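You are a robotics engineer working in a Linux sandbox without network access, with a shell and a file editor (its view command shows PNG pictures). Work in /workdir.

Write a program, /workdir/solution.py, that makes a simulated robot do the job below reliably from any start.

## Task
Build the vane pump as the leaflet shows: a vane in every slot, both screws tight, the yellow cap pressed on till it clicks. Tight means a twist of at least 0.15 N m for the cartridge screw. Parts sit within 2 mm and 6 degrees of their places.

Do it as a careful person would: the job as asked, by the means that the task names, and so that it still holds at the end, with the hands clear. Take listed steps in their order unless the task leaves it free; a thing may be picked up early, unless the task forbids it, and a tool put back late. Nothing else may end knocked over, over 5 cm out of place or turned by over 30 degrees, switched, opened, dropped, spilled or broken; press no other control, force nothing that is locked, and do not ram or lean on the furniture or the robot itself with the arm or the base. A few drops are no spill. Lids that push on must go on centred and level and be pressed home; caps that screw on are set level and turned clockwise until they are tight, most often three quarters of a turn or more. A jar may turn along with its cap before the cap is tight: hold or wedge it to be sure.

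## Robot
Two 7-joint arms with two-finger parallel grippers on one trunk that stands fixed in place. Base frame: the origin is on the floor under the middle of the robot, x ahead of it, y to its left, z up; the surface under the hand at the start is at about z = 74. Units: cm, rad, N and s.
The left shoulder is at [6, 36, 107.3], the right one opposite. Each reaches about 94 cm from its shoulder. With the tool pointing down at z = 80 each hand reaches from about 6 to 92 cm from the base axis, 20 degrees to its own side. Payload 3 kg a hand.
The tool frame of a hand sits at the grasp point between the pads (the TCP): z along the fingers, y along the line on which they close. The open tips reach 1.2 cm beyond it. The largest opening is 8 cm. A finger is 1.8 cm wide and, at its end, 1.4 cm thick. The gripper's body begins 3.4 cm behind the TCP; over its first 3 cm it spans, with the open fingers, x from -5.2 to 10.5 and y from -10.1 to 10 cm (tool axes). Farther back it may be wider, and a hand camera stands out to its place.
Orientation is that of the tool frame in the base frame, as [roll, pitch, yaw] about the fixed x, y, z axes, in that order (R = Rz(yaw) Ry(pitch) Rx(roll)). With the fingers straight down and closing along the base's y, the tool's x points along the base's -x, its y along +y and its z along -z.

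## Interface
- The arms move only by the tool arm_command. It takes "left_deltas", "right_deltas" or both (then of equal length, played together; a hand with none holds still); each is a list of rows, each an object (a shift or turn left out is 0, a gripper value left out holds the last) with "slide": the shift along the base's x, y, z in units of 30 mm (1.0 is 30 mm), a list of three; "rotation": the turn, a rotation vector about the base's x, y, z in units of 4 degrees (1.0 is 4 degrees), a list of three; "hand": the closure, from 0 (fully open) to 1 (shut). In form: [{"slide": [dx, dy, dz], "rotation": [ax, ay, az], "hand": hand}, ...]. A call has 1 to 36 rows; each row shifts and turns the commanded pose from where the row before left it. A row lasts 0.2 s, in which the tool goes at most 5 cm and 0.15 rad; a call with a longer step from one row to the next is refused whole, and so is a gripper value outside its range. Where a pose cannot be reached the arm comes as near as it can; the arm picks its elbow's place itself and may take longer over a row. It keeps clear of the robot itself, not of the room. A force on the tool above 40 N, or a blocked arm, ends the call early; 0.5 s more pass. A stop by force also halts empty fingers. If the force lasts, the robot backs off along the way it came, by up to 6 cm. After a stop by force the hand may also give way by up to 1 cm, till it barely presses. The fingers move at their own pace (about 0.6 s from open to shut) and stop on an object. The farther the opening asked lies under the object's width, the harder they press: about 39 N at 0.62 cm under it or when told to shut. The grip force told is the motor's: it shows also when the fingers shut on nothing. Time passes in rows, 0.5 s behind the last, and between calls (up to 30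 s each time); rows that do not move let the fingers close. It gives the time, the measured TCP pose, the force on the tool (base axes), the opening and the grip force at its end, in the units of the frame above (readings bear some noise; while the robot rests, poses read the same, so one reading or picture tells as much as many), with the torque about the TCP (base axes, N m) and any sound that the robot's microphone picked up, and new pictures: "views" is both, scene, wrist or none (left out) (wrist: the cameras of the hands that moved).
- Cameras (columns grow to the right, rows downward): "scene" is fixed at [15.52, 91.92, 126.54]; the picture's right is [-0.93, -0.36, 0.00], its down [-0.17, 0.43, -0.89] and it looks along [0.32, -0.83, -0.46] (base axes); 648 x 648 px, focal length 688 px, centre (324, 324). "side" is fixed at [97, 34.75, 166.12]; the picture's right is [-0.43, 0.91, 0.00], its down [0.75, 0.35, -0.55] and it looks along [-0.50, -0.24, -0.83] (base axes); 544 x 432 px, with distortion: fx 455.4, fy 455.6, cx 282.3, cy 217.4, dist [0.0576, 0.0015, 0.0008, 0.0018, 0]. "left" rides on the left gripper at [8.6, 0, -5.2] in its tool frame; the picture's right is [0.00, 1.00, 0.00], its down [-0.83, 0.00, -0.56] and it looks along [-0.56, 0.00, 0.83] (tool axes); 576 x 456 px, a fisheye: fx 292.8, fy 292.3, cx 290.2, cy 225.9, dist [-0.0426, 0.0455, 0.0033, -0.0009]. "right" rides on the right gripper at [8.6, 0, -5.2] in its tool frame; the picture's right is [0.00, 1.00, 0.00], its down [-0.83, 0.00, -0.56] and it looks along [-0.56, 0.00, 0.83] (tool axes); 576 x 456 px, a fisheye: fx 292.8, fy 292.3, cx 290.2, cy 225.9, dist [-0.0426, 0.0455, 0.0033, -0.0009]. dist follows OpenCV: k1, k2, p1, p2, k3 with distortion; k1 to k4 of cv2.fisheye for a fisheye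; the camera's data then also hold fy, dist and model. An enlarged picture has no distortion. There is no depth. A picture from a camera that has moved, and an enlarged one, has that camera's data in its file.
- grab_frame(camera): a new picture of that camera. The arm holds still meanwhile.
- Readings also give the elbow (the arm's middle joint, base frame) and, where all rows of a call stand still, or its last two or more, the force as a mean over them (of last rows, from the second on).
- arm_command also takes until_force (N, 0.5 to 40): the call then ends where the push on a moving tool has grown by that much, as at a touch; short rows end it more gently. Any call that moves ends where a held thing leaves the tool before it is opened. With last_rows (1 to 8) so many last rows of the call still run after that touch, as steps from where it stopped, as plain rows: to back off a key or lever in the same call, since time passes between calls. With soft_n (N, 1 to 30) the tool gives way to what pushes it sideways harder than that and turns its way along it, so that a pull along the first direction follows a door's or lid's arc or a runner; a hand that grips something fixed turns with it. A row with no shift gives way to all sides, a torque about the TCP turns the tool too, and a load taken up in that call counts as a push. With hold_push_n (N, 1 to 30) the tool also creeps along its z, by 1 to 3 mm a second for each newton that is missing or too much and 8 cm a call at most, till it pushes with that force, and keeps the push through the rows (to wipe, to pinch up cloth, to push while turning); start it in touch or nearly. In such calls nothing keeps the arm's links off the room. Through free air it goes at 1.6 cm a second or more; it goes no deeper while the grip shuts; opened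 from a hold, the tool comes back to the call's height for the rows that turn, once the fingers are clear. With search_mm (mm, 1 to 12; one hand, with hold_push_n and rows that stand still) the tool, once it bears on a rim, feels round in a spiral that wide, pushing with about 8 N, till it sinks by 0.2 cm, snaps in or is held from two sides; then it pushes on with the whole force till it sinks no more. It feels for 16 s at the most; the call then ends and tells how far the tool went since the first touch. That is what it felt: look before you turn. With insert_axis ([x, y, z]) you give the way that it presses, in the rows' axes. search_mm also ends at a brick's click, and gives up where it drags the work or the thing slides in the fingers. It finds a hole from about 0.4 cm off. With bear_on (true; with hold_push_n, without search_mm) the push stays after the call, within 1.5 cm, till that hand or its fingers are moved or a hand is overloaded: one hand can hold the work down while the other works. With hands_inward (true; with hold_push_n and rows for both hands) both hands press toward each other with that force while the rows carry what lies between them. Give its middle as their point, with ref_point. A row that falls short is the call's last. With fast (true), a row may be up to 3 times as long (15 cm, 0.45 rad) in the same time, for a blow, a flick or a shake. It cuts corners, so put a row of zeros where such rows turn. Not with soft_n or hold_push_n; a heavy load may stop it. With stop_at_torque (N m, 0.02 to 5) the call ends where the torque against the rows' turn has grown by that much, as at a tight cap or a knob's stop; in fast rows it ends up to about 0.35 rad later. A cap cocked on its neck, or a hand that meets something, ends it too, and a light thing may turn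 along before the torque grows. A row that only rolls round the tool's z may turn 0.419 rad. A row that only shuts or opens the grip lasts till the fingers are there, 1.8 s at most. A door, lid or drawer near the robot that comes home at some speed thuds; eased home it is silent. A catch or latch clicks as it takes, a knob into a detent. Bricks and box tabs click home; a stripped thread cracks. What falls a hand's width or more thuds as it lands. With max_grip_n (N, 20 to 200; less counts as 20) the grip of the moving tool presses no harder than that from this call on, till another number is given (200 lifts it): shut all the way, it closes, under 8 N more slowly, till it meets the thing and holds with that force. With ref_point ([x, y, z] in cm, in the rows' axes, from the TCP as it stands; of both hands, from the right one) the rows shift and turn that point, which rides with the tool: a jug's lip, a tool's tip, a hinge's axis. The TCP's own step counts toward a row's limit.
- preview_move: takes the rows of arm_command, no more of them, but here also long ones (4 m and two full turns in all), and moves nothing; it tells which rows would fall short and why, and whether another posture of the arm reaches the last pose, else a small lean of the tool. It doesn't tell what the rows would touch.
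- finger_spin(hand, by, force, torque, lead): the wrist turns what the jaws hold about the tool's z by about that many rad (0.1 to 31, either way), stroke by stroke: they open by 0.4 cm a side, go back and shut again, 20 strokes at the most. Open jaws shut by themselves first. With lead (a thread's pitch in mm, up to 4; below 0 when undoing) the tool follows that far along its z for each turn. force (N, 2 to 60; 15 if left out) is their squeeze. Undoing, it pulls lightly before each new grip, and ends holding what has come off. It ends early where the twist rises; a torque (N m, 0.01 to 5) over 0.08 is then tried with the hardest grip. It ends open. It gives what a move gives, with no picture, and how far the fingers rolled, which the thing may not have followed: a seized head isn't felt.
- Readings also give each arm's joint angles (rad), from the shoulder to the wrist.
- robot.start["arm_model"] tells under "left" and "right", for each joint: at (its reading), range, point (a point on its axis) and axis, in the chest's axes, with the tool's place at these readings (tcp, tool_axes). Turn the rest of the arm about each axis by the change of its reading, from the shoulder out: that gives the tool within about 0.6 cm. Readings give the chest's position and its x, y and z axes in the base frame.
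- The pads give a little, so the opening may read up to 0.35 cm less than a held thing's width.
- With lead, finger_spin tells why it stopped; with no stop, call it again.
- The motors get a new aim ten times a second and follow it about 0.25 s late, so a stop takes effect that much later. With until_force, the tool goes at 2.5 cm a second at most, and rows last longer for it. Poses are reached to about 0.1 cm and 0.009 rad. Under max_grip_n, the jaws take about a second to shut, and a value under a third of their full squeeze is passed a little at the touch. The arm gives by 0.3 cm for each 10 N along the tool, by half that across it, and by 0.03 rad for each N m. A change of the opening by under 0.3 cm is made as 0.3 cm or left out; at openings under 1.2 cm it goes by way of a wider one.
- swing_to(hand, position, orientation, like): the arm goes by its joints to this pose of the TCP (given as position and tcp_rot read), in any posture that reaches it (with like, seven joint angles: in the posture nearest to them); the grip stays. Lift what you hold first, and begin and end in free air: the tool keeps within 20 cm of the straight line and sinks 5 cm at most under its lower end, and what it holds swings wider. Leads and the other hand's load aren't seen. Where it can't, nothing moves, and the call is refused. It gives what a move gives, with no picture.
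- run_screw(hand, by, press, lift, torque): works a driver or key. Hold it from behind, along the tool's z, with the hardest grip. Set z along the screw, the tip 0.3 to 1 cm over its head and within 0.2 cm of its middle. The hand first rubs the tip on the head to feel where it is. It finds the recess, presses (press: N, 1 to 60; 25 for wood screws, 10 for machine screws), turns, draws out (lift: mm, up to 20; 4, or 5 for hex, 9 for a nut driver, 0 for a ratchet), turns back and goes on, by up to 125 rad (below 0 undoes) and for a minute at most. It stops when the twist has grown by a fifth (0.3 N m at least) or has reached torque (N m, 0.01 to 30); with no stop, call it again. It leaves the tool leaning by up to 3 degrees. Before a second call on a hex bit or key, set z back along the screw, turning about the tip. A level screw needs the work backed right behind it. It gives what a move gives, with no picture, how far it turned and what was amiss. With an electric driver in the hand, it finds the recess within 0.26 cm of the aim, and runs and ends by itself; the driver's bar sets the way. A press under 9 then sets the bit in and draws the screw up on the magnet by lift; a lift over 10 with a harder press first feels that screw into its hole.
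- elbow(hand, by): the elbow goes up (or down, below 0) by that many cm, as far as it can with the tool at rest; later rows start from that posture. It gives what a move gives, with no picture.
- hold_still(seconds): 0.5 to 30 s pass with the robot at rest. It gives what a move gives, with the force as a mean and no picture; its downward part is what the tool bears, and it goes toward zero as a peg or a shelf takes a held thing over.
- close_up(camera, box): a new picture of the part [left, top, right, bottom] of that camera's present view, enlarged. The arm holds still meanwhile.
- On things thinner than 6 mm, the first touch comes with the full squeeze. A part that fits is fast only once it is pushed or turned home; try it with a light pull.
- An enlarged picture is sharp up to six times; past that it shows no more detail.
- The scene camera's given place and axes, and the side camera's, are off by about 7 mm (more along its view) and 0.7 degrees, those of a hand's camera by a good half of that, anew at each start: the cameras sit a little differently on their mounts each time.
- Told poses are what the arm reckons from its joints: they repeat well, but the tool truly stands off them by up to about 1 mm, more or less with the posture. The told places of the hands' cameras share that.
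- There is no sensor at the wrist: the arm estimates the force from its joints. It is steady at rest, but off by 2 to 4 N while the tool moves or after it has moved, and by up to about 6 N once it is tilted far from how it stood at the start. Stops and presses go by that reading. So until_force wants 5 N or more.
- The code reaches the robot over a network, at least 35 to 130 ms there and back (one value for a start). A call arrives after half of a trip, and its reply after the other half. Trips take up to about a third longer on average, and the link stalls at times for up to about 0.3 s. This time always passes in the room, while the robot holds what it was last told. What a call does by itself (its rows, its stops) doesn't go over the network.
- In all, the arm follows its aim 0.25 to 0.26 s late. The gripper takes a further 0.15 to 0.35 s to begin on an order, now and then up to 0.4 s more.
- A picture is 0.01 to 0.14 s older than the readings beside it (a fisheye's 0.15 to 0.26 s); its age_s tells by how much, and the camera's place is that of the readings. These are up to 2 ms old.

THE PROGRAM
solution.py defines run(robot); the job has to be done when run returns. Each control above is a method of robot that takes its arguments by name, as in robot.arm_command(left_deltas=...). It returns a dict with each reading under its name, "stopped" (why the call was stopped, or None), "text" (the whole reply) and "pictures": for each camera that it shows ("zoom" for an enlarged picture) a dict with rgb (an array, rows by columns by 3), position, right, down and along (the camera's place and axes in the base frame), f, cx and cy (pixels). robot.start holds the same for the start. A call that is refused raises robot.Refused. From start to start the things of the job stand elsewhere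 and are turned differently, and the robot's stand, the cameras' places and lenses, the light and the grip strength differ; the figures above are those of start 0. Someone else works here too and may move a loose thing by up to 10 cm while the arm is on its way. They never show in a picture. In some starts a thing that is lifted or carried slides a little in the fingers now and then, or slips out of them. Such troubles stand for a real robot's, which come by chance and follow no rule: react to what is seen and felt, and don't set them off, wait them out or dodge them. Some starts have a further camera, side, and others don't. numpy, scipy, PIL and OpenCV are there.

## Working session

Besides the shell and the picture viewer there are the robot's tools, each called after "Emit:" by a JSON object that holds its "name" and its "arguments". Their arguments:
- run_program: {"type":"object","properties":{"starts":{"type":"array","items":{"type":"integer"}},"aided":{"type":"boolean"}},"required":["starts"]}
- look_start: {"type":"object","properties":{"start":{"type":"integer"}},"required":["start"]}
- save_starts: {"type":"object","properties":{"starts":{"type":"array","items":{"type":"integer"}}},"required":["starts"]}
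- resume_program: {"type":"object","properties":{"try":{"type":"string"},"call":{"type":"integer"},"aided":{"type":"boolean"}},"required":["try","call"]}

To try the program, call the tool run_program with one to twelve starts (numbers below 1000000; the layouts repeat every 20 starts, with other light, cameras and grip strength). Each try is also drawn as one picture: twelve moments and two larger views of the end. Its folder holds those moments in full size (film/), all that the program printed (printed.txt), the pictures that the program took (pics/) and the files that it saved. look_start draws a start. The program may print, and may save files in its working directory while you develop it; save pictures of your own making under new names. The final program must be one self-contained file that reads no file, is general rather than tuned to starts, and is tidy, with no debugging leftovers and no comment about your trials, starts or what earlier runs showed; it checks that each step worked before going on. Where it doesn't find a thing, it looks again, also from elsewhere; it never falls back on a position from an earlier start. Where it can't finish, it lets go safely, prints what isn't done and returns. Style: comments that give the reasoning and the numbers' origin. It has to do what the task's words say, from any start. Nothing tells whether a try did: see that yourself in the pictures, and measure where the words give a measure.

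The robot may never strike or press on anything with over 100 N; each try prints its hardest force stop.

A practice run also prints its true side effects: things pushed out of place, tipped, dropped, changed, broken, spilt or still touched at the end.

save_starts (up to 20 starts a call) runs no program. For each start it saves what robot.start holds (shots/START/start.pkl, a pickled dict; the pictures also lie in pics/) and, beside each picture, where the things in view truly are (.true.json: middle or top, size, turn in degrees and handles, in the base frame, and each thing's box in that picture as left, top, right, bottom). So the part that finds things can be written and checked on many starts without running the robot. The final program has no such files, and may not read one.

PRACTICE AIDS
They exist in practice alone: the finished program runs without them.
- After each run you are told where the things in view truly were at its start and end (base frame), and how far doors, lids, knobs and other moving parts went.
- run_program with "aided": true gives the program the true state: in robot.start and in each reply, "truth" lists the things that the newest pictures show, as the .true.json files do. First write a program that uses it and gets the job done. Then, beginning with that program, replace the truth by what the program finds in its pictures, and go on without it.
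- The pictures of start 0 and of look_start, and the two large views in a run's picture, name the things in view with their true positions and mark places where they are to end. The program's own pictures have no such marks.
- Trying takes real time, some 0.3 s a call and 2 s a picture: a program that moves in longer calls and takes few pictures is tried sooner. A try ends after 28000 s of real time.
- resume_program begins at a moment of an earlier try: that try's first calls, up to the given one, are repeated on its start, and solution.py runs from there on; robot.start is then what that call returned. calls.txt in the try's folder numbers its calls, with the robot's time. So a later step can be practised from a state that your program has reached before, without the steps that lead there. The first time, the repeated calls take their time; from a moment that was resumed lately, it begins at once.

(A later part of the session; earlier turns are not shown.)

```bash
cd /workdir; cat src/60_parts.py src/70_bench.py 
```

```text
# ---------------------------------------------------------------- the parts and how to hold them

# shape:  its edges when it stands free
# solids: (radius, half thickness or None if round, bottom, top) of the pieces that make it up
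# grips:  (distance from its axis, angle in degrees, what the jaws read, a cost) of places to grip it upright
# tips:   how high over its foot the finger tips are then
Kind = namedtuple("Kind", "shape solids grips tips")


def all_round(width):
    return [(0, degrees, width, 0) for degrees in range(0, 180, 18)]


KINDS = {
    "pin": Kind(PIN, [(0.4, None, 0, PIN_LONG)], all_round(0.7), 2.3),
    # The ring is wider than the jaws open: one finger goes into its bore.
    "ring": Kind(RING, [(4.4, None, 0, THICK)],
                 [(3.77, 0, 1.25, 0), (3.77, 180, 1.25, 0), (3.585, 90, 1.6, 0.4), (3.585, 270, 1.6, 0.4)], 1.1),
    # Rotor, vane and bush are held by their top only, as the fingers can't follow them in.
    "rotor": Kind(ROTOR, [(2.7, None, 0, THICK)], all_round(5.35), 1.25),
    "vane": Kind(VANE, [(0.6, 0.2, 0, THICK)], [(0, 90, 0.35, 0), (0, 0, 1.15, 20)], 1.4),
    "plate": Kind(PLATE, [(4.4, None, 0, DISC), (2.12, None, DISC, 1.45), (1.8, None, 1.45, THICK)],
                  all_round(4.18), 0.95),
    "bush": Kind(BUSH, [(0.88, None, 0, 1.75), (1.3, None, 1.75, BUSH_TALL)], all_round(2.55), 1.3),
    "screw": Kind(SCREW, [(0.39, None, 0.1, SHANK), (0.65, None, SHANK, SHANK + HEAD)], all_round(1.25), SHANK + 0.2),
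    "cap": Kind(CAP, [(2.14, None, 0, CAP_TALL)], all_round(4.18), 0.25),
    "key": Kind(KEY, [(0.33, None, 0, 6.85), (0.65, None, 6.85, 8), (3.8, 0.8, 8, 10)], [(0, 90, 1.57, 0)], 8.1),
}
ROUND_ABOUT = np.radians(np.arange(0, 360, 18))
# In rack or holder: what shows of a part, and how high its foot is over the bench.
RACKED = {"pin": (PIN_IN_HOLE, 0.6), "vane": (VANE_IN_RACK, 0.5), "key": (KEY_IN_HOLE, 0.6)}
# The other ways in which a part comes to rest: the lean of its axis, and its turn about the axis.
# Screw and bush slope as they lie, being thicker at the top; the key lies level on its heavy handle.
RESTS = {"pin": [(PI / 2, 0)], "vane": [(PI / 2, PI / 2), (PI / 2, 0)], "bush": [(PI / 2 - 0.235, 0), (PI, 0)],
         "screw": [(PI / 2 - 0.068, 0)], "key": [(PI / 2, PI / 2), (PI, 0)]}
PRONE = ("screw", "key")          # these don't stand on their tips

# With the fingers at the bench, the hand can tilt 0.92 rad with the camera up and 0.65 rad with
# it down. So what lies is taken at nearly the first tilt, and stands when the hand has the second.
STEEP, SWING = 0.86, 1.51
# Grips across a part that isn't upright: how far from its foot, the tilts, and a cost.
# A vane's width may lie between the very edges of the pads.
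ACROSS = {"screw": [(SHANK + HEAD / 2, (0, 0.3, 0.75), 0), (2.7, (0, 0.3), 1), (1.3, (0, 0.3, 0.6), 2)],
          "pin": [(3.1, (0, 0.3, 0.75, STEEP), 0), (1.9, (0, 0.3), 0), (0.3, (0, 0.6), 1)],
          "vane": [(1.8, (0.6, STEEP), 0), (1.1, (0, 0.3), 0), (-0.2, (0, 0.3), 1.5), (2.4, (0, 0.3), 1.5)],
          "bush": [(1.87, (0, 0.3, 0.75, STEEP), 0), (0.3, (0, STEEP), 1)],
          "key": [(5.2, (0, 0.3, 0.75), 0), (2.5, (0, 0.3, 0.75), 1)]}

# width: what the jaws will read; opening: how wide they come down
Grip = namedtuple("Grip", "tool width opening cost")


def tool_at(tips, yaw, tilt):
    """The tool's pose with the finger tips' lowest corner as low as `tips`, and their middle over it."""
    R = tool_axes(yaw, tilt)
    return Pose(tips - TIP * R[:, 2] + 0.9 * abs(np.sin(tilt)) * UP, R)


@lru_cache(maxsize=None)
def corners(solid):
    radius, half, bottom, top = solid
    if half is None:
        return np.vstack([arc(radius, z, 16, start=-PI / 16, end=31 * PI / 16)[:, :3] for z in (bottom, top)])
    return block((-radius, radius), (-half, half), (bottom, top), (3, 2, 2))


class Part:
    """A loose part. `known` is "exactly" after a close look, "roughly" for one that shows but
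    fits no resting pose (it leans on something), and None where it has to be looked for."""

    def __init__(self, name, pose, racked=False, known=None, failed=()):
        self.name, self.kind = name, KINDS[name]
        self.pose, self.racked, self.known = pose, racked, known
        self.failed = list(failed)    # (side, tool pose) of grips that came to nothing

    @property
    def upright(self):
        return self.pose.lean < 0.4

    @property
    def ready(self):
        """Whether it can go into the pump in one grip. A lying screw can: it is turned up on the way."""
        return self.known == "exactly" and (self.upright or self.name == "screw")

    @property
    def shape(self):
        return RACKED[self.name][0] if self.racked else self.kind.shape

    @property
    def length(self):
        return self.kind.solids[-1][3]

    @property
    def centre(self):
        """Its middle in its own frame. Of the key, the handle is what shows from afar."""
        return (9 if self.name == "key" else self.length / 2) * UP

    def middle(self):
        return self.pose.out(self.centre)

    def size(self):
        if self.name == "key":
            return 4.0 if self.upright else 8.0
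        return max(np.hypot(solid[0], self.length / 2) for solid in self.kind.solids)

    def outline(self):
        """Points on its surface, in its own frame."""
        return np.vstack([corners(solid) for solid in self.kind.solids])

    def bottom(self):
        return float(self.pose.out(self.outline())[:, 2].min())

    def resting(self, R):
        """Its pose in orientation R with its middle over the origin and its lowest point at z = 0."""
        return Pose(at_height(-R @ self.centre, -(self.outline() @ R[2]).min()), R)

    def rests(self):
        leans = [(0, 0)] * (self.name not in PRONE) + RESTS.get(self.name, [])
        return [self.resting(turn([0, lean, 0]) @ about_z(spin)) for lean, spin in leans]

    def likenesses(self):
        """Poses in which it looks the same: pin and vane end for end, round things upside down turned."""
        if self.pose.lean > 2.6:
            return [self.pose * standing((0, 0, 0), angle) for angle in np.arange(0, 2 * PI, self.shape.period or PI / 4)]
        flipped = self.pose * Pose(self.length * UP, turn([PI, 0, 0]))
        return [self.pose] + [flipped] * (self.name in ("pin", "vane"))

    def bearing(self):
        """The way in which its top points, seen from above; upside down, a way fixed in the part."""
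        x, y, _ = self.pose.R[:, 2] if self.pose.lean < 2.6 else -self.pose.R[:, 1]
        return float(np.arctan2(y, x))

    def stood_up(self):
        """Its orientations when turned toward upright as far as one grip allows, the best first.
        One upside down gets only onto its side, and may be left to fall the last bit."""
        swings = (self.pose.lean, SWING) if self.pose.lean < 1.6 else (SWING, SWING - 0.12)
        return [turn(swing * heading(self.bearing() - PI / 2)) @ self.pose.R for swing in swings]

    def posts(self):
        """Upright cylinders (x, y, radius, top) that enclose it."""
        posts = []
        for solid in self.kind.solids:
            radius, half, bottom, top = solid
            half = half or radius
            highest, inset = self.pose.out(corners(solid))[:, 2].max(), min(half, (top - bottom) / 2)
            counts = (int(1.5 * (radius - half) / half) + 1, 1, 1 if self.upright else 6)
            centres = self.pose.out(block((half - radius, radius - half), (0, 0), (bottom + inset, top - inset), counts))
            posts += [(x, y, half, highest) for x, y, _ in centres]
        return posts

    def width(self, way, station=None):
        """What the jaws read when they close this way on it, `station` from its foot."""
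        points = np.vstack([corners(solid) for solid in self.kind.solids
                            if station is None or solid[2] - 0.9 < station < solid[3] + 0.9])
        return float(np.ptp(self.pose.out(points) @ way)) - 0.06

    def grips(self):
        """The ways to take it. A tilt gets past obstacles and farther out."""
        ways = []
        if self.upright:
            for radius, degrees, width, cost in self.kind.grips:
                point = self.pose.out(polar(radius, degrees, self.kind.tips))
                ways += [(tool_at(point, self.pose.yaw + np.radians(degrees + side), tilt), width, cost + 12 * abs(tilt))
                         for side in (-90, 90) for tilt in ((0,) if self.name == "key" else (0, 0.3, -0.2, 0.6))]
        else:
            places = [(station, 0, 0, tilts, cost) for station, tilts, cost in ACROSS[self.name]]
            if self.name == "key":                        # by an end of its handle
                places += [(9, aside, PI / 2, (0, 0.3), 2) for aside in (-2.6, 2.6)]
            elif self.pose.lean < 2.6:                    # by its ends, also off centre beside an obstacle
                places += [(self.length / 2, aside, PI / 2, (0, 0.3, 0.6), 2 + abs(aside))
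                           for aside in (0, -0.6, 0.6, -1, 1) if abs(aside) < self.kind.solids[-1][0] + 0.41]
            bearing, floor = self.bearing(), max(self.bottom(), TABLE)
            for station, aside, angle, tilts, cost in places:
                across = self.pose.R[:, 0] if self.name == "key" else heading(bearing + PI / 2)
                point = self.pose.out(station * UP) + aside * across
                point[2] = max(point[2] - 0.6, floor + 0.08)
                width = self.width(heading(bearing + angle + PI / 2), None if angle and self.name != "key" else station)
                # The shift brings the low corner of a tilted pad, not its middle, to the part.
                ways += [(tool_at(point - 0.45 * np.sin(2 * tilt) * heading(yaw), yaw, tilt), width, cost + tilt)
                         for yaw in bearing + angle + np.array([0, PI]) for tilt in tilts]
        spare = 2.2 if self.known == "roughly" else 1.2
        return [Grip(tool, width, min(width + spare, 8), cost) for tool, width, cost in ways]

    def turned(self, angle):
        """The part as it would be if turned about its middle. Jaws that come askew turn it so."""
        pivot = standing(self.middle())
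        return Part(self.name, pivot * standing((0, 0, 0), angle) * pivot.inverse() * self.pose,
                    known="exactly", failed=self.failed)

    def failures_at(self, point):
        return sum(apart(tool.p, point) < self.size() + 1.5 for _, tool in self.failed)


def let_go_at(width):
    """Jaws open by at least 3 mm, and go to openings under 1.2 cm by way of wider ones."""
    return max(width + 0.55, 1.25)


def clearance(posts, points):
    """How far the points are from every post (x, y, radius, top)."""
    low, high = points.min(axis=0), points.max(axis=0)
    near = posts[(posts[:, :2] + posts[:, 2:3] > low[:2] - 3).all(axis=1)
                 & (posts[:, :2] - posts[:, 2:3] < high[:2] + 3).all(axis=1) & (posts[:, 3] > low[2] - 3)]
    beside = np.hypot(points[:, :1] - near[:, 0], points[:, 1:2] - near[:, 1]) - near[:, 2]
    return np.maximum(beside, points[:, 2:] - near[:, 3]).min(initial=3)


def room_for(posts, tool, opening):
    """What is left round the hand beyond a margin of 0.5 mm at the fingers and 5 mm elsewhere.
    The bench's height is known exactly, so half of that margin does there."""
    fingers, hand = (tool.out(points) for points in hand_points(opening))
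    if fingers[:, 2].min() < TABLE + 0.04 or hand[:, 2].min() < TABLE + 0.25:
        return -np.inf
    return min(clearance(posts, fingers) - 0.05, (clearance(posts, hand) - 0.5) / 2)


# ---------------------------------------------------------------- the bench and the two arms over it

HIGH = TABLE + 39                 # over everything on the bench, the leaflet too
VANE_PLACES = [(x, 0, 0.5) for x in 4.2 * np.arange(-2, 3)]          # feet, in a rack's frame
PIN_PLACES = [(x, 0, 0.6) for x in 4.4 * np.arange(-1.5, 2)]
PIN_RACK_TOP, HOLDER_TOP = 2.35, 3.6
STOCK = {"body": 1, "rack": 3, "key": 1, "plate": 1, "ring": 1, "rotor": 1, "cap": 1, "bush": 1, "screw": 2}
GOOD = 0.45                       # a true fit agrees by 0.55 to 1, a false one of a large part by under 0.3

# What a hand holds: `held` is the part's pose in the tool's frame.
Load = namedtuple("Load", "arm part held width")


class Bench:
    """What stands where, and moves that keep clear of it."""

    def __init__(self, robot):
        self.readings = dict(robot.start)
        self.arms = [Arm(robot, self.readings, side) for side in ("left", "right")]
        self.postures = [(arm.aim, arm.read("joint angles")) for arm in self.arms]
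        self.pump, self.fitted = None, []         # the body's pose; (name, pose in its frame) of what is on it
        self.parts, self.load = [], None
        self.racks, self.leaflet, self.holder = [], None, None
        self.edge, self.area = None, None

    # -------- obstacles

    def rack_posts(self):
        posts = []
        for index, rack in enumerate(self.racks):
            half, radius, top = (8.6, 1.05, 1.7) if index else (7.0, 1.4, PIN_RACK_TOP)
            rows = [(x, radius, top) for x in np.linspace(-half, half, 25)]
            rows += [(side * (half + 1.9), 0.9, 0.7) for side in (-1, 1)]             # lugs with bolts
            posts += [(*rack.out([x, 0, 0])[:2], radius, TABLE + top) for x, radius, top in rows]
        return posts

    def flange_posts(self):
        rows = [(0, 4.9)] + [(side * x, radius) for side in (-1, 1) for x, radius in ((2.2, 3.9), (4.2, 2.8), (6.1, 1.8))]
        return [(*self.pump.out([x, 0, 0])[:2], radius, TABLE + 1.5) for x, radius in rows] if self.pump else []

    def other_posts(self, without=None):
        posts = [post for part in self.parts if part is not without for post in part.posts()]
        if self.pump:
            posts += [(*self.pump.p[:2], radius, TABLE + top) for radius, _, top in [(4.5, 0, FACE)] + SHAFT]
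            posts += [post for name, seat in self.fitted for post in Part(name, self.pump * seat).posts()]
        if self.holder:
            posts.append((*self.holder.p[:2], 2.6, TABLE + HOLDER_TOP))
        if self.leaflet:
            board = block((1, LEAFLET_DEEP), (-LEAFLET_WIDE / 2 + 0.5, LEAFLET_WIDE / 2 - 0.5), (0, 0), (10, 22, 1))
            posts += [(*self.leaflet.out(p)[:2], 1.4, TABLE + p[0] / LEAFLET_DEEP * LEAFLET_TALL + 0.5) for p in board]
        return posts

    def posts(self, without=None):
        """Everything on the bench as upright cylinders (x, y, radius, top)."""
        back = [(self.edge + BACK + 8, y, 8, HIGH - 4) for y in range(-80, 81, 4)]
        return np.array(self.rack_posts() + self.flange_posts() + self.other_posts(without) + back)

    # -------- moving

    def carried(self, arm):
        """Points on what this hand holds, in tool axes."""
        holds = self.load and self.load.arm is arm
        return self.load.held.out(self.load.part.outline()) if holds else np.zeros((0, 3))

    def first_free(self, arm, tools):
        """The first of these poses that the arm reaches and has room in, or None."""
        posts, opening = self.posts(), arm.read("opening")
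        return next((tool for tool in tools if arm.reaches(tool) and room_for(posts, tool, opening) > 0.5), None)

    def park(self, arm):
        goal = Pose([32, 62 * arm.sign, HIGH - 2], tool_axes(0.7 * arm.sign))
        if np.linalg.norm(arm.aim.p - goal.p) > 2:
            arm.move(Pose(at_height(arm.aim.p, HIGH - 2), arm.aim.R))
            arm.move(goal)

    def unwind(self, arm):
        """Bring an arm whose elbow has got into a corner back to the posture that it began in."""
        pose, joints = self.postures[arm.sign < 0]
        arm.move(Pose(at_height(arm.aim.p, HIGH), arm.aim.R))
        arm.call("swing_to", hand=arm.side, position=at_height(pose.p, HIGH).tolist(),
                 orientation=Rotation.from_matrix(pose.R).as_euler("xyz").tolist(), like=list(joints))
        arm.aim = arm.pose()

    def travel(self, arm, goal, opening=None):
        """Go to the goal on the lowest level on which the hand and its load clear everything by 2 cm."""
        self.park(self.arms[arm.sign > 0])
        posts = self.posts()
        points = np.vstack([*hand_points(max(arm.read("opening"), opening or 0)), self.carried(arm)])

        def clear(pose):
            return min(clearance(posts, pose.out(points)), pose.out(points)[:, 2].min() - TABLE) > 2

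        for last in (False, True):
            for z in np.append(np.arange(min(arm.aim.p[2], goal.p[2]), HIGH, 2.5), HIGH):
                ends = [pose.raised(max(z - pose.p[2], 0)) for pose in (arm.aim, goal)]
                if all(map(clear, arm.track(*ends, 2.0))):
                    break
            if arm.move(*ends, goal, opening=opening):
                return
            if self.readings["stopped"]:
                raise Trouble(self.readings["stopped"])
            if last:
                arm.missed.append(goal)
                raise Trouble(f"the {arm.side} arm doesn't get where it is sent")
            self.unwind(arm)

    # -------- looking

    def survey(self, wider):
        """Wide pictures of the whole bench; the wider round also looks from other places."""
        places = [(48, 44, 0.3), (64, 44, 0.1), (64, 14, 0.1), (48, 14, 0.3)]
        if wider:
            places += [(38, 26, 0.3), (56, 0, 0.2), (70, 28, 0.1), (60, 58, 0.1), (38, 56, 0.3)]
        views = []
        for arm in self.arms:
            self.park(self.arms[arm.sign > 0])
            arm.move(Pose(at_height(arm.aim.p, HIGH), arm.aim.R))
            for x, y, tilt in places:
                arm.move(Pose([x, y * arm.sign, HIGH], tool_axes(0, tilt)))
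                views.append(arm.look_round())
        return views

    def take_stock(self, views):
        """Note what the survey shows. Returns whether that is everything."""
        bench, other = bench_map(views)
        self.leaflet = find_leaflet(bench, other)
        self.edge, self.area = work_area(bench)
        found = [spot for view in views for spot in spots(view, SPOTS) if on_map(self.area, spot.pose.p)]
        found = sort_out(found, STOCK)
        # The pins' rack is the short one: 16.4 cm against 19.
        self.racks = [spot.pose for spot in sorted(found, key=lambda spot: spot.length) if spot.kind == "rack"]
        self.parts = []
        for spot in found:
            if spot.kind == "body":
                self.pump = self.pump or spot.pose
            elif spot.kind == "key":
                self.holder = spot.pose.raised(RACKED["key"][1])
                self.parts.append(Part("key", self.holder, racked=True))
            elif spot.kind in KINDS:
                part = Part(spot.kind, spot.pose)
                part.pose = spot.pose * part.rests()[0]
                self.parts.append(part)
        return len(found) == sum(STOCK.values())

    def look_down(self, arm, point, radius, height=17.0, aslant=False):
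        """An enlarged picture from nearly straight above, or aslant from a side with a free sight,
        as far as the arm can take that."""
        posts, azimuth, poses = self.posts(), arm.azimuth(point), []
        height += self.carried(arm)[:, 2].max(initial=0)
        slants = [(0, 8), (0, 16), (0, 0)] if aslant else [(0.3, 0), (0, 0), (0, 8), (0, 16)]
        for lift, (tilt, back), turned in product((0, 6, 12), slants, (0, 0.7, -0.7, 1.4, -1.4, 2.1, -2.1)):
            R = tool_axes(azimuth + turned, tilt)
            eye = point + (height + lift) * UP - (1 + back + 10 * (0.3 - tilt)) * heading(azimuth + turned)
            pose = Pose(eye - R @ CAMERA.p, R)
            if arm.reaches(pose) and room_for(posts, pose, 8) > 1:
                if not aslant or clearance(posts, np.linspace(point, eye, 30)[5:]) > 0.8:
                    poses = [pose]
                    break
                poses.append(pose)
        if not poses:
            raise Trouble("there is no place to look from")
        self.travel(arm, poses[0])
        return arm.look(point, radius)

    def nearer_arm(self, point):
        return min(self.arms, key=lambda arm: apart(arm.shoulder, point))

    def calibrate(self, arm):
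        """Measure the camera's mount: a known part has to come out in one place, seen from all sides,
        from far and from near. The body serves best; an arm that is far from it takes plate or ring."""
        targets = [(BODY, self.pump, FACE, 0)]
        targets += [(part.shape, part.pose, THICK, 10) for part in self.parts if part.name in ("plate", "ring")]
        shape, pose, top, _ = min(targets, key=lambda t: max(apart(arm.shoulder, t[1].p), 60) + t[3])
        # Till the mount is known, the part may seem a centimetre higher or lower than it is.
        view = self.look_down(arm, pose.out(top * UP), 11)
        pose, merit = max((locate(view, shape, pose.raised(off), 6, rise=0.5) for off in (0, -0.5, 0.5, -1, 1)),
                          key=lambda fit: fit[1])
        views, poses = [], []
        point, azimuth = at_height(pose.p, TABLE + top), arm.azimuth(pose.p)
        for yaw, height, aside in ((0, 16, (4, 6, 0)), (1.5, 8, (0, 0, 0)), (0, 5.5, (0, 0, 0)),
                                   (-1.5, 8, (0, 0, 0)), (-2.4, 15, (2, -6, 0)), (-3.0, 7, (0, 0, 0))):
            yaw = azimuth + yaw * arm.sign
            place = point + height * UP + about_z(yaw) @ aside
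            tool = self.first_free(arm, [Pose(place + lift * UP - shy * heading(azimuth), tool_axes(yaw))
                                         for shy in (0, 3, 6) for lift in (0, 3, 6)])
            if tool is not None and merit > 0.4:
                self.travel(arm, tool)
                view = arm.look(point, 6.5)
                guesses = [standing(at_height(point, pose.p[2] + off), pose.yaw) for off in (0, -0.4, 0.4)]
                seen, agrees = max((locate(view, shape, guess, 2.2, 0.05, rise=0.5) for guess in guesses),
                                   key=lambda fit: fit[1])
                if agrees > 0.4:
                    pose = seen
                    views.append(view)
                    poses.append(seen)
        if len(views) < 4:
            raise Trouble("the part to measure the camera on wasn't seen")
        pose, scatter = fit_mount(views, shape, poses)
        if scatter > 0.3:
            arm.mount[:] = 0
            raise Trouble("the part to measure the camera on has moved")
        if shape is BODY:
            self.pump = pose

    def find_racked(self):
        """Measure each rack by what stands in it. A vane stands in every place of their two racks;
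        of the pins' four holes two are empty, and the rack's blue tells a hole from a pin's top."""
        for index, rack in enumerate(self.racks):
            name, places, count = ("vane", VANE_PLACES, 5) if index else ("pin", PIN_PLACES, 2)
            view, found = self.look_down(self.nearer_arm(rack.p), rack.out(3 * UP), 10, 20), []
            for place in places:
                part = Part(name, rack * Pose(place), racked=True)
                pose, merit = locate(view, part.shape, part.pose, 1.4, 0.05)
                blue = view.sample(view.colours["blue"], flat_grid(pose.out(part.length * UP), 0.1, 0.1)).mean()
                found.append((merit - blue, place, pose.p - part.pose.p))
            _, filled, shifts = zip(*sorted(found, key=lambda fit: -fit[0])[:count])
            self.racks[index] = Pose(rack.p + np.median(shifts, axis=0), rack.R)
            self.parts += [Part(name, self.racks[index] * Pose(place), True, "exactly") for place in filled]
        key = next(part for part in self.parts if part.name == "key")
        pose, merit = locate(self.look_down(self.nearer_arm(key.pose.p), key.middle(), 6.5), key.shape, key.pose, 2.2)
        if merit > GOOD:
            self.holder = key.pose = pose

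    def prepare(self):
        self.pump = None
        views = self.survey(wider=False)
        if not self.take_stock(views):
            views += self.survey(wider=True)
            self.take_stock(views)
        if self.pump is None or self.holder is None or len(self.racks) < 3:
            raise Trouble("the body, the key or a rack wasn't seen")
        for arm in self.arms[::-1]:
            if not arm.mount.any():
                self.calibrate(arm)
        self.take_stock(views)
        self.find_racked()
```

```bash
cd /workdir; cat src/75_hunt.py src/90_run.py
```

```text
# ---------------------------------------------------------------- looking for a part that isn't where it was

FINE = 0.125                      # cm per cell; a vane on its edge is three cells wide
WARM = ("plate", "bush", "cap", "key")


def overlap(view, part):
    """How well the part's silhouette matches the loose stuff at and round it, 0 to 1."""
    inside = np.zeros(view.stuff.shape, np.uint8)
    for solid in part.kind.solids:
        cv2.fillConvexPoly(inside, cv2.convexHull(view.project(part.pose.out(corners(solid))).astype(np.int32)), 1)
    near = cv2.distanceTransform(1 - inside, cv2.DIST_L2, 3) < 0.4 * view.pixels_per_cm(part.pose.p)
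    return float((view.stuff * inside).sum() / max((np.maximum(view.stuff, inside) * near).sum(), 1))


def cells(eye, grid, points):
    """The (column, row) of a level grid in which points show from the eye."""
    seen = eye + (points - eye) * (eye[2] - grid[0, 0, 2]) / np.maximum(eye[2] - points[:, 2:], 1)
    return np.rint((seen - grid[0, 0])[:, 1::-1] / FINE).astype(np.int32)


class Finder(Bench):

    def bolts(self):
        """The racks' bolts and the holes in the pump's flange, which look like a pin from above."""
        points = [rack.out([side * (10.35 if index else 9.1), 0, 0])
                  for index, rack in enumerate(self.racks) for side in (-1, 1)]
        points += [self.pump.out([side * 6.35, 0, 0]) for side in (-1, 1)]
        return [(x, y, 0.5, TABLE + 1) for x, y, _ in points]

    def covered(self, view, grid, part):
        """Where on a level grid the known things other than the part show."""
        eye, mask = view.camera().p, np.zeros(grid.shape[:2], np.uint8)
        for x, y, radius, top in self.other_posts(part) + self.bolts():
            if top < eye[2] - 5:
                scale = (eye[2] - grid[0, 0, 2]) / (eye[2] - top)
                ends = cells(eye, grid, np.array([(x, y, grid[0, 0, 2]), (x, y, top)]))
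                cv2.line(mask, *ends.tolist(), 1, int(2 * (radius * scale + 0.35) / FINE))
        return mask > 0

    def fit_key(self, views, key, point):
        """The key's pose however it leans: where its silhouette best covers its colours in all the pictures.
        The handle is fitted first, near the point in the first picture; then the shaft is swung round it."""
        grid, eyes = flat_grid(at_height(point, TABLE + 0.5), 18, FINE), [view.camera().p for view in views]
        pieces = [corners(solid) for solid in key.kind.solids[:2]] + [np.vstack(handle())[:, :3]]
        # The right colour counts 1 and a wrong one -1. Grey on other things says nothing, and a
        # warm tone little, as glare on the handle has it too.
        votes = []
        for view in views:
            grey, warm, orange = (view.sample(view.colours[name], grid) for name in ("grey", "warm", "orange"))
            votes.append([np.minimum(2 * grey - 1, in_sight(view, grid) & ~self.covered(view, grid, key))]
                         + [view.shows(grid) * (2 * orange + 0.6 * warm - 1)] * 2)

        def posed(x):
            R = about_z(x[3]) @ turn([0, x[4], 0]) @ turn([x[5], 0, 0])
            sighted = eyes[0] + (point - eyes[0]) * (eyes[0][2] - x[2]) / (eyes[0] - point)[2]
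            return Pose(sighted + [x[0], x[1], 0] - R @ key.centre, R)

        def misfit(x, chosen=(0, 1, 2)):
            pose = posed(x)
            total = 10 * abs(pose.p[2] - TABLE) * (0 in chosen)       # a shaft that doesn't show points down
            for eye, vote in zip(eyes, votes):
                painted = np.zeros(grid.shape[:2], np.uint8)
                for index in chosen:
                    cv2.fillConvexPoly(painted, cv2.convexHull(cells(eye, grid, pose.out(pieces[index]))), 1 + index)
                total -= sum(vote[index][painted == 1 + index].sum() for index in chosen)
            return total

        bounds = [(-1.5, 1.5), (-1.5, 1.5), (TABLE + 0.7, TABLE + 17), (0, PI), (-1.4, 1.4), (0, PI)]
        x = differential_evolution(misfit, bounds, args=([2],), seed=0, polish=False).x
        x = min((np.append(x[:5], roll) for roll in np.arange(0, 2 * PI, 0.03)), key=misfit)
        play = np.array([0.4, 0.4, 0.8, 0.15, 0.3, 0.2])
        return posed(differential_evolution(misfit, np.c_[x - play, x + play], x0=x, seed=0, polish=False).x)

    def strays(self, view, part):
        """Poses (x along the longer side) of patches that are no known thing, and have about the
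        part's size and colour. Nothing but the key is orange, so that shows on other things, too."""
        maps, eye = view.colours, view.camera().p
        grid = flat_grid(at_height(eye, TABLE + 0.5), min(34, 1.2 * (eye[2] - TABLE)), FINE)
        if part.name == "key":
            patches = view.sample(maps["orange"], grid) > 0.5
        else:
            patches = (view.sample(view.stuff, grid) > 0.5) & ~self.covered(view, grid, part)
        patches = (patches & on_map(self.area, grid)).astype(np.uint8)
        # Thin seams show where two colours meet. Patches cut by the picture's rim can't be judged.
        patches = cv2.morphologyEx(patches, cv2.MORPH_OPEN, np.ones((3, 3), np.uint8))
        unseen = ~in_sight(view, grid)
        unseen[[0, -1]] = unseen[:, [0, -1]] = True
        count, labels, stats, _ = cv2.connectedComponentsWithStats(patches | unseen)
        areas = [cv2.contourArea(cv2.convexHull(rest.out(part.outline())[:, :2].astype(np.float32)))
                 for rest in part.rests()]
        warmth, found = view.sample(maps["warm"] + maps["orange"], grid), []
        for label in range(1, count):
            if max(0.25 * min(areas), 0.6) < stats[label, cv2.CC_STAT_AREA] * FINE ** 2 < 3 * max(areas):
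                patch = labels == label
                if not unseen[patch].any() and (warmth[patch].mean() > 0.3) == (part.name in WARM):
                    axis = np.linalg.eigh(np.cov(grid[patch][:, :2].T))[1][:, 1]
                    found.append(standing(at_height(grid[patch].mean(axis=0), TABLE), np.arctan2(axis[1], axis[0])))
        return found

    def sockets(self, name):
        """Where parts of this name can stand in a rack. The key fits the pins' holes, too."""
        if name == "vane":
            return [rack * Pose(place) for rack in self.racks[1:] for place in VANE_PLACES]
        holes = [self.racks[0] * Pose(place) for place in PIN_PLACES]
        return {"pin": holes, "key": [self.holder] + holes}.get(name, [])

    def floors(self, part, point, within):
        """The heights of what the part could rest on within that distance of a point."""
        loose = [post for other in self.parts if other is not part and not other.racked for post in other.posts()]
        fixed = [post for post in map(tuple, self.posts(without=part)) if post not in loose]
        heights = set()
        for place in [point] + [point + within * heading(angle) for angle in ROUND_ABOUT[::2]]:
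            # A loose thing may have been moved, and a ring is hollow: the bench counts there, too.
            for posts in (fixed, fixed + loose):
                under = [top for x, y, radius, top in posts if radius > 0.9 and apart((x, y), place) < radius]
                heights.add(round(max(under, default=TABLE), 2))
        return np.array(sorted(heights))

    def inspect(self, part, point):
        """A close look for the part near this point, in each way that it can rest. What fits from
        above is checked aslant, which tells a hole from a top, and one height from another."""
        arm = self.nearer_arm(point)
        view = self.look_down(arm, point, part.size() + 2.5)
        guesses = [(Part(part.name, standing(at_height(point, floor), part.pose.yaw) * rest), 2.2)
                   for floor in self.floors(part, point, 2.2) for rest in part.rests()]
        guesses += [(Part(part.name, Pose(socket.p, part.pose.R if part.racked else socket.R), racked=True),
                     2.2 if part.name == "key" else 0.7)
                    for socket in self.sockets(part.name) if apart(socket.p, point) < 2.5]
        fits = []
        for guess, span in guesses:
            guess.pose, merit = locate(view, guess.shape, guess.pose, span)
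            covers = overlap(view, guess)
            note_guess(view, guess, merit, covers)
            taken = any(other is not part and other.name == part.name and apart(other.middle(), guess.middle()) < 0.9
                        for other in self.parts)
            borne = guess.racked or np.min(abs(self.floors(part, guess.middle(), 0.5) - guess.bottom())) < 0.1
            if merit > GOOD and covers > 0.35 and borne and not taken:
                fits.append((merit + covers, guess))
        if fits:
            likeliest = max(fits, key=lambda fit: fit[0])[1]
            aslant, best = self.look_down(arm, likeliest.middle(), part.size() + 2, 14, aslant=True), 0
            for score, guess in fits:
                pose, merit = locate(aslant, guess.shape, guess.pose, 0.5, 0.05)
                shift = apart(pose.p, guess.pose.p)
                note_guess(aslant, guess, merit, -shift)
                if merit > GOOD and shift < 0.4 and score + merit - shift > best:
                    best = score + merit - shift
                    part.pose, part.racked, part.known = guess.pose, guess.racked, "exactly"
        return view

    def candidates(self, part, last, stage):
        """Where to look: where it was last, then at strays round that place, then at any on the bench."""
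        if stage == 0:
            return [last]
        if stage == 1:
            views = [self.look_down(self.nearer_arm(last), at_height(last, TABLE), 18, 26)]
        else:
            views = self.survey(wider=stage > 2)
        places = [pose.p + 0.5 * UP for view in views for pose in self.strays(view, part)]
        return sorted(places, key=lambda place: apart(place, last))

    def find_leaning(self, part, view, patch):
        """A part that shows as this patch but fits no resting pose leans on something."""
        if part.name == "key":
            arm, point = self.nearer_arm(patch.p), patch.out(0.5 * UP)
            asides = [side * 7 * heading(arm.azimuth(point) + PI / 2) for side in (-1, 1)]
            part.pose = self.fit_key([view] + [self.look_down(arm, point + aside, 20, 26) for aside in asides], part, point)
        else:
            part.pose = patch * ([rest for rest in part.rests() if 1 < rest.lean < 2] + part.rests())[0]
        part.racked, part.known = False, "roughly"

    def find(self, part):
        last, checked, patches = part.middle(), [], []
        for stage in range(4):
            for point in self.candidates(part, last, stage):
                if len(checked) > 5 * stage:
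                    break
                if part.failures_at(point) > 5 or any(apart(point, other) < 1.5 for other in checked):
                    continue
                checked.append(point)
                view = self.inspect(part, point)
                if part.known:
                    if not part.upright and part.failures_at(point) > 2:
                        part.known = "roughly"
                    return
                patches += [(view, pose) for pose in self.strays(view, part) if apart(pose.p, point) < 1 + part.size() / 2]
            if patches and (stage > 1 or part.name == "key"):
                return self.find_leaning(part, *patches[0])
        raise Trouble(f"the {part.name} is nowhere to be seen")

    def find_body(self, shape):
        """Find the pump anew by its red flange. Both ways round it looks alike; the nearer turn is taken."""
        view = self.look_down(self.nearer_arm(self.pump.p) if not self.load else self.load.arm, self.pump.p, 24, 28)
        top = np.median(shape.edges[0][:, 2]) * UP
        for place in [self.pump.p] + [spot.pose.p for spot in spots(view, ["body"])]:
            view = self.look_down(self.nearer_arm(place) if not self.load else self.load.arm, place + top, 9)
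            pose, merit = locate(view, shape, standing(place, self.pump.yaw), 5)
            if merit > GOOD:
                self.pump = pose
                return
        raise Trouble("the pump is nowhere to be seen")


def note_guess(view, part, merit, covers):
    pass


def run(robot):
    job = Job(robot)
    steps = job.steps()
    while steps and job.persist(*steps[0][1:]):
        steps.pop(0)
    job.finish()
    print("not done: " + ", ".join(step[0] for step in steps) if steps else "the pump is built")
```

```bash
cd /workdir; cat src/78_handle.py
```

```text
# ---------------------------------------------------------------- taking things and setting them down

TOUCH = 8                         # N; the arm's force reading is off by up to 4 N in a move

# Where to tap round a hole that takes a tip from 0.22 cm off: along the hand's heading and across.
TAPS = [(0, 0), (0.27, 0), (-0.27, 0), (0.13, 0.25), (-0.13, -0.25), (0.13, -0.25), (-0.13, 0.25),
        (0.5, 0), (-0.5, 0), (0, 0)]

Pick = namedtuple("Pick", "cost arm part grip held")
Plan = namedtuple("Plan", "cost pick goal")


def effort(arm, tool):
    """A cost for a pose of the hand: low in the middle of the arm's ranges, infinite beyond them."""
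    if not (tool.lean > PI - 0.9 and arm.reaches(tool) and arm.reaches(tool.raised(9))):
        return np.inf
    azimuth, stretch = arm.azimuth(tool.p), arm.stretch(tool)
    misses = sum(apart(tool.p, pose.p) < 6 and np.trace(tool.R.T @ pose.R) > 2.7 for pose in arm.missed)
    return (0.3 * abs(arm.yaw(tool) - azimuth) + 0.15 * max(stretch - 58, 0, 26 - stretch)
            + 2 * max(-arm.sign * azimuth - 0.8, 0) + 4 * misses)


def tightness(posts, tool, opening, slack=0.0):
    room = room_for(posts, tool, opening)
    return np.inf if room < -slack else 4 * max(0.6 - room, 0)


def hover(tool):
    """From here the camera sees what the hand is to take, past the fingers."""
    return Pose(tool.p + 6.5 * UP - 4 * tool.R[:, 2] * [1, 1, 0], tool.R)


class Handler(Finder):

    # -------- choosing

    def picks(self, part, posts, slack=0.0, askew=0.0):
        """The ways in which a hand can get at the part. With slack, they may seem that much too tight.
        With askew, the jaws come at that angle to it and turn it as they shut."""
        picks, taken = [], part.turned(askew) if askew else part
        for grip in taken.grips():
            if askew:
                x, y, _ = grip.tool.into(part.pose.out(part.outline())).T
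                grip = grip._replace(opening=min(2 * abs(y).max() + 0.6, 8), cost=grip.cost + 3 * abs(askew))
                if abs(x).min() > 0.9 and x.min() * x.max() > 0:
                    continue
            efforts = [effort(arm, grip.tool) if arm.reaches(hover(grip.tool)) else np.inf for arm in self.arms]
            tight = tightness(posts, grip.tool, grip.opening, slack) if min(efforts) < np.inf else np.inf
            if tight == np.inf or room_for(posts, hover(grip.tool), grip.opening) < 0:
                continue
            for arm, cost in zip(self.arms, efforts):
                for side, tool in part.failed:
                    alike = apart(tool.p, grip.tool.p) < 0.5 and abs(tool.R[:, 1] @ grip.tool.R[:, 1]) > 0.9
                    cost += 0.5 * (side == arm.side) + 2.5 * alike
                if cost < np.inf:
                    picks.append(Pick(cost + tight + grip.cost, arm, part, grip, grip.tool.inverse() * taken.pose))
        return picks

    def plan(self, picks, goals, posts, free=0.0):
        """The easiest pick and goal such that the part gets to the goal, or to `free` above it; or None."""
        options = [Plan(pick.cost + effort(pick.arm, goal * pick.held.inverse()), pick, goal)
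                   for pick in picks for goal in goals]
        best = None
        for cost, pick, goal in sorted(options, key=lambda option: option.cost):
            if cost >= (best.cost if best else np.inf):
                break
            cost += tightness(posts, (goal * pick.held.inverse()).raised(free), let_go_at(pick.grip.width))
            if cost < (best.cost if best else np.inf):
                best = Plan(cost, pick, goal)
        return best

    def perches(self, part, R, posts):
        """Poses in which the part can be left in orientation R, turned any way: the best places first."""
        rest = part.resting(R)
        size = Part(part.name, rest).size()
        if part.name == "key" and rest.lean < 0.4:
            places, rest = [socket.p for socket in self.sockets("key")], Pose()
        else:
            # Open ground, well in from the bench's edges, near the pump, in reach of both arms.
            room = cv2.distanceTransform(self.area.astype(np.uint8), cv2.DIST_L2, 3)[::12, ::12] * CELL
            places, room = MAP[::12, ::12][room > size + 2], room[room > size + 2]
            gaps = np.hypot(places[:, :1] - posts[:, 0], places[:, 1:2] - posts[:, 1]) - posts[:, 2]
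            free = (gaps + 4 * (posts[:, 3] < TABLE + 3)).min(axis=1)       # the palm passes over low things
            merit = (np.minimum(np.minimum(free, room + 5), 12)
                     - 0.12 * np.linalg.norm(places - self.pump.p, axis=1) - 0.3 * np.maximum(42 - places[:, 0], 0)
                     - 0.3 * np.maximum(np.hypot(places[:, 0] - 6, abs(places[:, 1]) + 36) - 72, 0))
            clear = gaps.min(axis=1) > size + 1
            places = places[clear][np.argsort(-merit[clear])[:60]]
        return [[standing(place, yaw) * rest for yaw in np.arange(0, 2 * PI, PI / 4)] for place in places]

    def ways_up(self, part, posts):
        """(picks, orientation) for each way of turning a fallen part toward upright on the bench."""
        likes = [Part(part.name, pose, known="exactly", failed=part.failed) for pose in part.likenesses()]
        for rank in (0, 1):
            for like in likes:
                R = like.stood_up()[rank]
                goal = standing(TABLE * UP) * like.resting(R).raised(RACKED["key"][1] * (part.name == "key"))
                picks = [pick for pick in self.picks(like, posts)
                         if room_for(posts[:0], goal * pick.held.inverse(), 0) > 0
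                         and (goal * pick.held.inverse()).lean > PI - 0.9]
                if picks:
                    yield picks, R

    def cost_from(self, part, goals, posts, free):
        """The cost of the next move of a part that has been left in this pose."""
        if part.ready:
            part.pose = standing(part.pose.p, part.pose.yaw) if part.upright else part.pose
            plan = self.plan(self.picks(part, posts), goals[::len(goals) // 8 or 1], posts, free)
            return plan.cost if plan else np.inf
        return min((pick.cost for picks, _ in self.ways_up(part, posts) for pick in picks), default=np.inf)

    def ways_out(self, part, posts):
        """(picks, orientation) for moving a part on the bench, from the most useful way to the last resort."""
        if part.known == "exactly" and not part.ready:
            yield from self.ways_up(part, posts)
        yield self.picks(part, posts), part.pose.R
        for slack in (0, 0.5):
            angles = (0, 0.3, -0.3, 0.6, -0.6) if part.name in ACROSS and not part.racked else (0,)
            yield [pick for askew in angles for pick in self.picks(part, posts, slack, askew)], part.pose.R

    def plan_relay(self, part, goals, free):
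        """A pick and a place to leave the part that bring it nearer to a goal: stood up if it has fallen
        over, else as it is, where it is easier to get at or where the other hand can take it."""
        posts = self.posts(without=part)
        unsure = part.known == "roughly" or part.pose.lean > 2.6
        for picks, R in self.ways_out(part, posts):
            found = []
            for poses in self.perches(part, R, posts) if picks else ():
                plans = sorted(filter(None, (self.plan(picks, [pose], posts) for pose in poses)), key=lambda plan: plan.cost)
                for plan in plans[:1 if part.upright and not part.shape.period else None]:
                    cost = 0 if unsure else self.cost_from(Part(part.name, plan.goal, known="exactly"), goals, posts, free)
                    found += [plan._replace(cost=plan.cost + cost)] * int(cost < np.inf)
                if len(found) > 5:
                    break
            if found:
                return min(found, key=lambda plan: plan.cost)
        part.known = None
        part.failed.append((None, Pose(part.middle())))
        raise Trouble(f"no hand gets at the {part.name}")

    # -------- taking

    def take(self, pick):
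        """Grip the part and lift it."""
        arm, part, grip = pick.arm, pick.part, pick.grip
        rough, opening, tool = part.known == "roughly", grip.opening, grip.tool
        part.known = None
        part.failed.append((arm.side, grip.tool))
        self.travel(arm, hover(grip.tool), opening)
        if not rough:
            pose, merit = locate(arm.look(part.middle(), part.size() + 1), part.shape, part.pose, 0.8, 0.1)
            if merit < GOOD:
                raise Trouble(f"the {part.name} isn't where it was seen")
            tool = pose * part.pose.inverse() * tool
        part.pose = tool * pick.held
        arm.move(tool.raised(3.5))
        # What is thin and lies flat is reached only with the tips right down, so they feel for the floor.
        feel = rough or tool.out(hand_points(opening)[0])[:, 2].min() < part.bottom() + 0.12
        above = tool.raised(0.5 * feel)
        if arm.move(above, step=0.5, until_force=TOUCH):
            arm.settle(above, 0.06)
            if feel and not arm.move(tool.raised(-0.7), step=0.15, until_force=TOUCH - 2):
                part.pose = part.pose.raised(arm.pose().p[2] + 0.06 - tool.p[2])
        elif not rough and arm.aim.p[2] > above.p[2] + 0.25:
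            raise Trouble(f"the fingers met something at the {part.name}")
        if feel:
            arm.move(arm.aim.raised(0.07))
        held = arm.pose().inverse() * part.pose
        held.p[1] = pick.held.p[1]                # shutting pushes it to the middle
        width = arm.set_jaws(0)
        sure = opening < grip.width + 1.21
        fits = abs(width - grip.width) < 0.25 if sure else 0.15 < width < opening - 0.3
        if fits and part.upright and not rough and part.size() > 2:
            # Had someone moved a large part meanwhile, the jaws could read the same on it.
            view = arm.look(part.middle(), part.size() + 1)
            fits = height_of(view, part.shape, arm.pose() * held, np.arange(-0.2, 0.25, 0.1))[1] > 0.33
        if not fits:
            arm.set_jaws(opening)
            raise Trouble(f"the jaws didn't close on the {part.name} as they should")
        self.parts.remove(part)
        self.load = Load(arm, part, held, width)
        if not arm.move(arm.aim.raised(4), step=1.0, until_force=25):
            if arm.set_jaws(0) > 0.1:             # fast to the bench, whatever it is
                self.let_go()
            raise Trouble(f"the {part.name} didn't come up")
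        part.failed.clear()
        part.racked = False

    def measure_hold(self):
        """Look at the part in the fingers and allow for how it has slid in them. Returns whether it shows."""
        arm, part, held, _ = self.load
        part.pose = arm.pose() * held
        if part.name == "key":
            # Side forces on its tip swing it between the pads. Tip and handle together show by how much.
            view = arm.look(part.pose.out(4.5 * UP), 6.2)
            poses = [refine(view, part.shape, part.pose.raised(rise), [0.2, 0.05, 0.2, 0.005, 0.02, 0.005],
                            view.tool.R, (0.2, 0.14, 0.08, 0.04)) for rise in (0, -0.3, -0.6, 0.3)]
            merit, pose = max(((agreement(view, part.shape, pose), pose) for pose in poses), key=lambda fit: fit[0])
        else:
            view = arm.look(part.middle(), part.size() + 1.2)
            rise, merit = height_of(view, part.shape, part.pose, np.arange(-0.9, 0.85, 0.05))
            pose = part.pose.raised(rise if abs(rise) > 0.17 else 0)
        if merit > GOOD:
            self.load = self.load._replace(held=view.tool.inverse() * pose)
        return merit > GOOD

    def check_hold(self):
        if self.load.arm.read("opening") < 0.1:
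            raise Trouble(f"the {self.load.part.name} has slipped out")
        if not self.measure_hold():
            raise Trouble(f"the {self.load.part.name} has shifted in the fingers")

    def fetch(self, part, goals, free=0.0):
        """Take the part so that it can go to one of the goals, and return that goal."""
        for _ in range(6):
            if not part.known:
                self.find(part)
            posts = self.posts(without=part)
            plan = part.ready and self.plan(self.picks(part, posts), goals, posts, free)
            _, pick, goal = plan or self.plan_relay(part, goals, free)
            part.pose = pick.part.pose
            self.take(pick._replace(part=part))
            if plan:
                return goal
            self.set_down(goal)
        raise Trouble(f"the {part.name} can't be brought into a good grip")

    # -------- setting down

    def let_go(self):
        """Open the jaws and draw the hand back. The part has to be looked at before it is taken again."""
        arm, part, held, width = self.load
        part.pose, part.known = arm.pose() * held, None
        arm.set_jaws(let_go_at(width))
        self.parts.append(part)
        self.load = None
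        back = Pose(arm.aim.p - 3 * arm.aim.R[:, 2], arm.aim.R)
        arm.move(back, back.raised(3), step=1.5)

    def lower(self, tool, entry, lift):
        """Lower the load into something that fits it closely from `entry` over the tool's pose on,
        and down to `lift` over it. Returns whether it went in."""
        arm, part, held, _ = self.load

        def caught(height):
            return arm.read("opening") > 0.1 and arm.pose().p[2] > tool.p[2] + height + 0.25

        # Screw and key would swing in the fingers rather than slide along, so they are tapped round the hole.
        for count, (ahead, aside) in enumerate(TAPS if part.name in PRONE else TAPS[:1]):
            shift = about_z(arm.yaw(tool)) @ [ahead, aside, 0]
            start = Pose(tool.p + shift, tool.R).raised(entry + 0.4)
            if count:
                arm.move(Pose(at_height(arm.aim.p, start.p[2]), start.R))
            if not arm.move(start, step=0.5, until_force=TOUCH):
                return False
            arm.settle(start, point=held.p)
            end = start.raised(lift - entry - 0.4 - 0.15 * (lift == 0))
            if not arm.move(end, step=0.25, until_force=TOUCH) and not self.readings["stopped"]:
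                arm.missed.append(end)
                return False
            if not caught(entry - 0.6):
                break
        # A firm push gets it past the chamfers; failing that, the hand feels round for the hole.
        if caught(lift):
            arm.move(end, step=0.25, until_force=2 * TOUCH)
        if caught(lift):
            arm.move(Pose(at_height(end.p, arm.aim.p[2] + 0.2), end.R))
            arm.play([{}] * 3, hold_push_n=10, search_mm=4, insert_axis=[0, 0, -1])
            arm.aim = arm.pose()
        return arm.read("opening") > 0.1 and not caught(lift)

    def set_down(self, goal):
        arm, part, held, _ = self.load
        tool = goal * held.inverse()
        part.racked = part.name == "key" and goal.lean < 0.4
        if part.racked:
            entry = (HOLDER_TOP if apart(goal.p, self.holder.p) < 1 else PIN_RACK_TOP) - RACKED["key"][1]
            self.travel(arm, tool.raised(entry + 2))
            if held.lean > PI - 0.3:              # held by its shaft, it is known better from how it lay
                self.measure_hold()
            tool = goal * self.load.held.inverse()
            if not self.lower(tool, entry, 0) and arm.pose().p[2] > tool.p[2] + entry - 1.0:
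                raise Trouble("the key doesn't go into the hole")
        else:
            self.travel(arm, tool.raised(4))
            # A narrow part topples from the least drop, so it is lowered till it touches.
            if arm.move(tool.raised(0.4), step=0.5, until_force=TOUCH):
                arm.move(tool.raised(-1.5), step=0.15, until_force=TOUCH - 2)
            if goal.lean > 0.4:                   # the tips may be on the bench, where they can't open
                arm.move(arm.aim.raised(0.1))
        self.let_go()

    def plan_with_load(self, goals):
        arm, part, held, width = self.load
        plan = self.plan([Pick(0, arm, part, Grip(None, width, None, 0), held)], goals, self.posts(), 0.1)
        return plan and plan.goal

    def free_hands(self):
        """After a mishap: note a part that has slipped out, or put down one that is still held."""
        if self.load and self.load.arm.set_jaws(0) < 0.1:
            arm, part, held, _ = self.load
            part.pose, part.racked, part.known = standing(at_height((arm.pose() * held).p, TABLE)) * part.rests()[0], False, None
            self.parts.append(part)
            self.load = None
        for arm in self.arms:
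            if arm.aim.p[2] < TABLE + 12:
                arm.move(arm.aim.raised(6), step=1.5)
        if self.load:
            arm, part, held, _ = self.load
            for rest in part.rests() + [Pose()] * (part.name == "key"):
                for poses in self.perches(part, rest.R, self.posts()):
                    goal = self.plan_with_load(poses)
                    if goal:
                        return self.set_down(goal)
            raise Trouble(f"there is no place to put the {part.name}")
```

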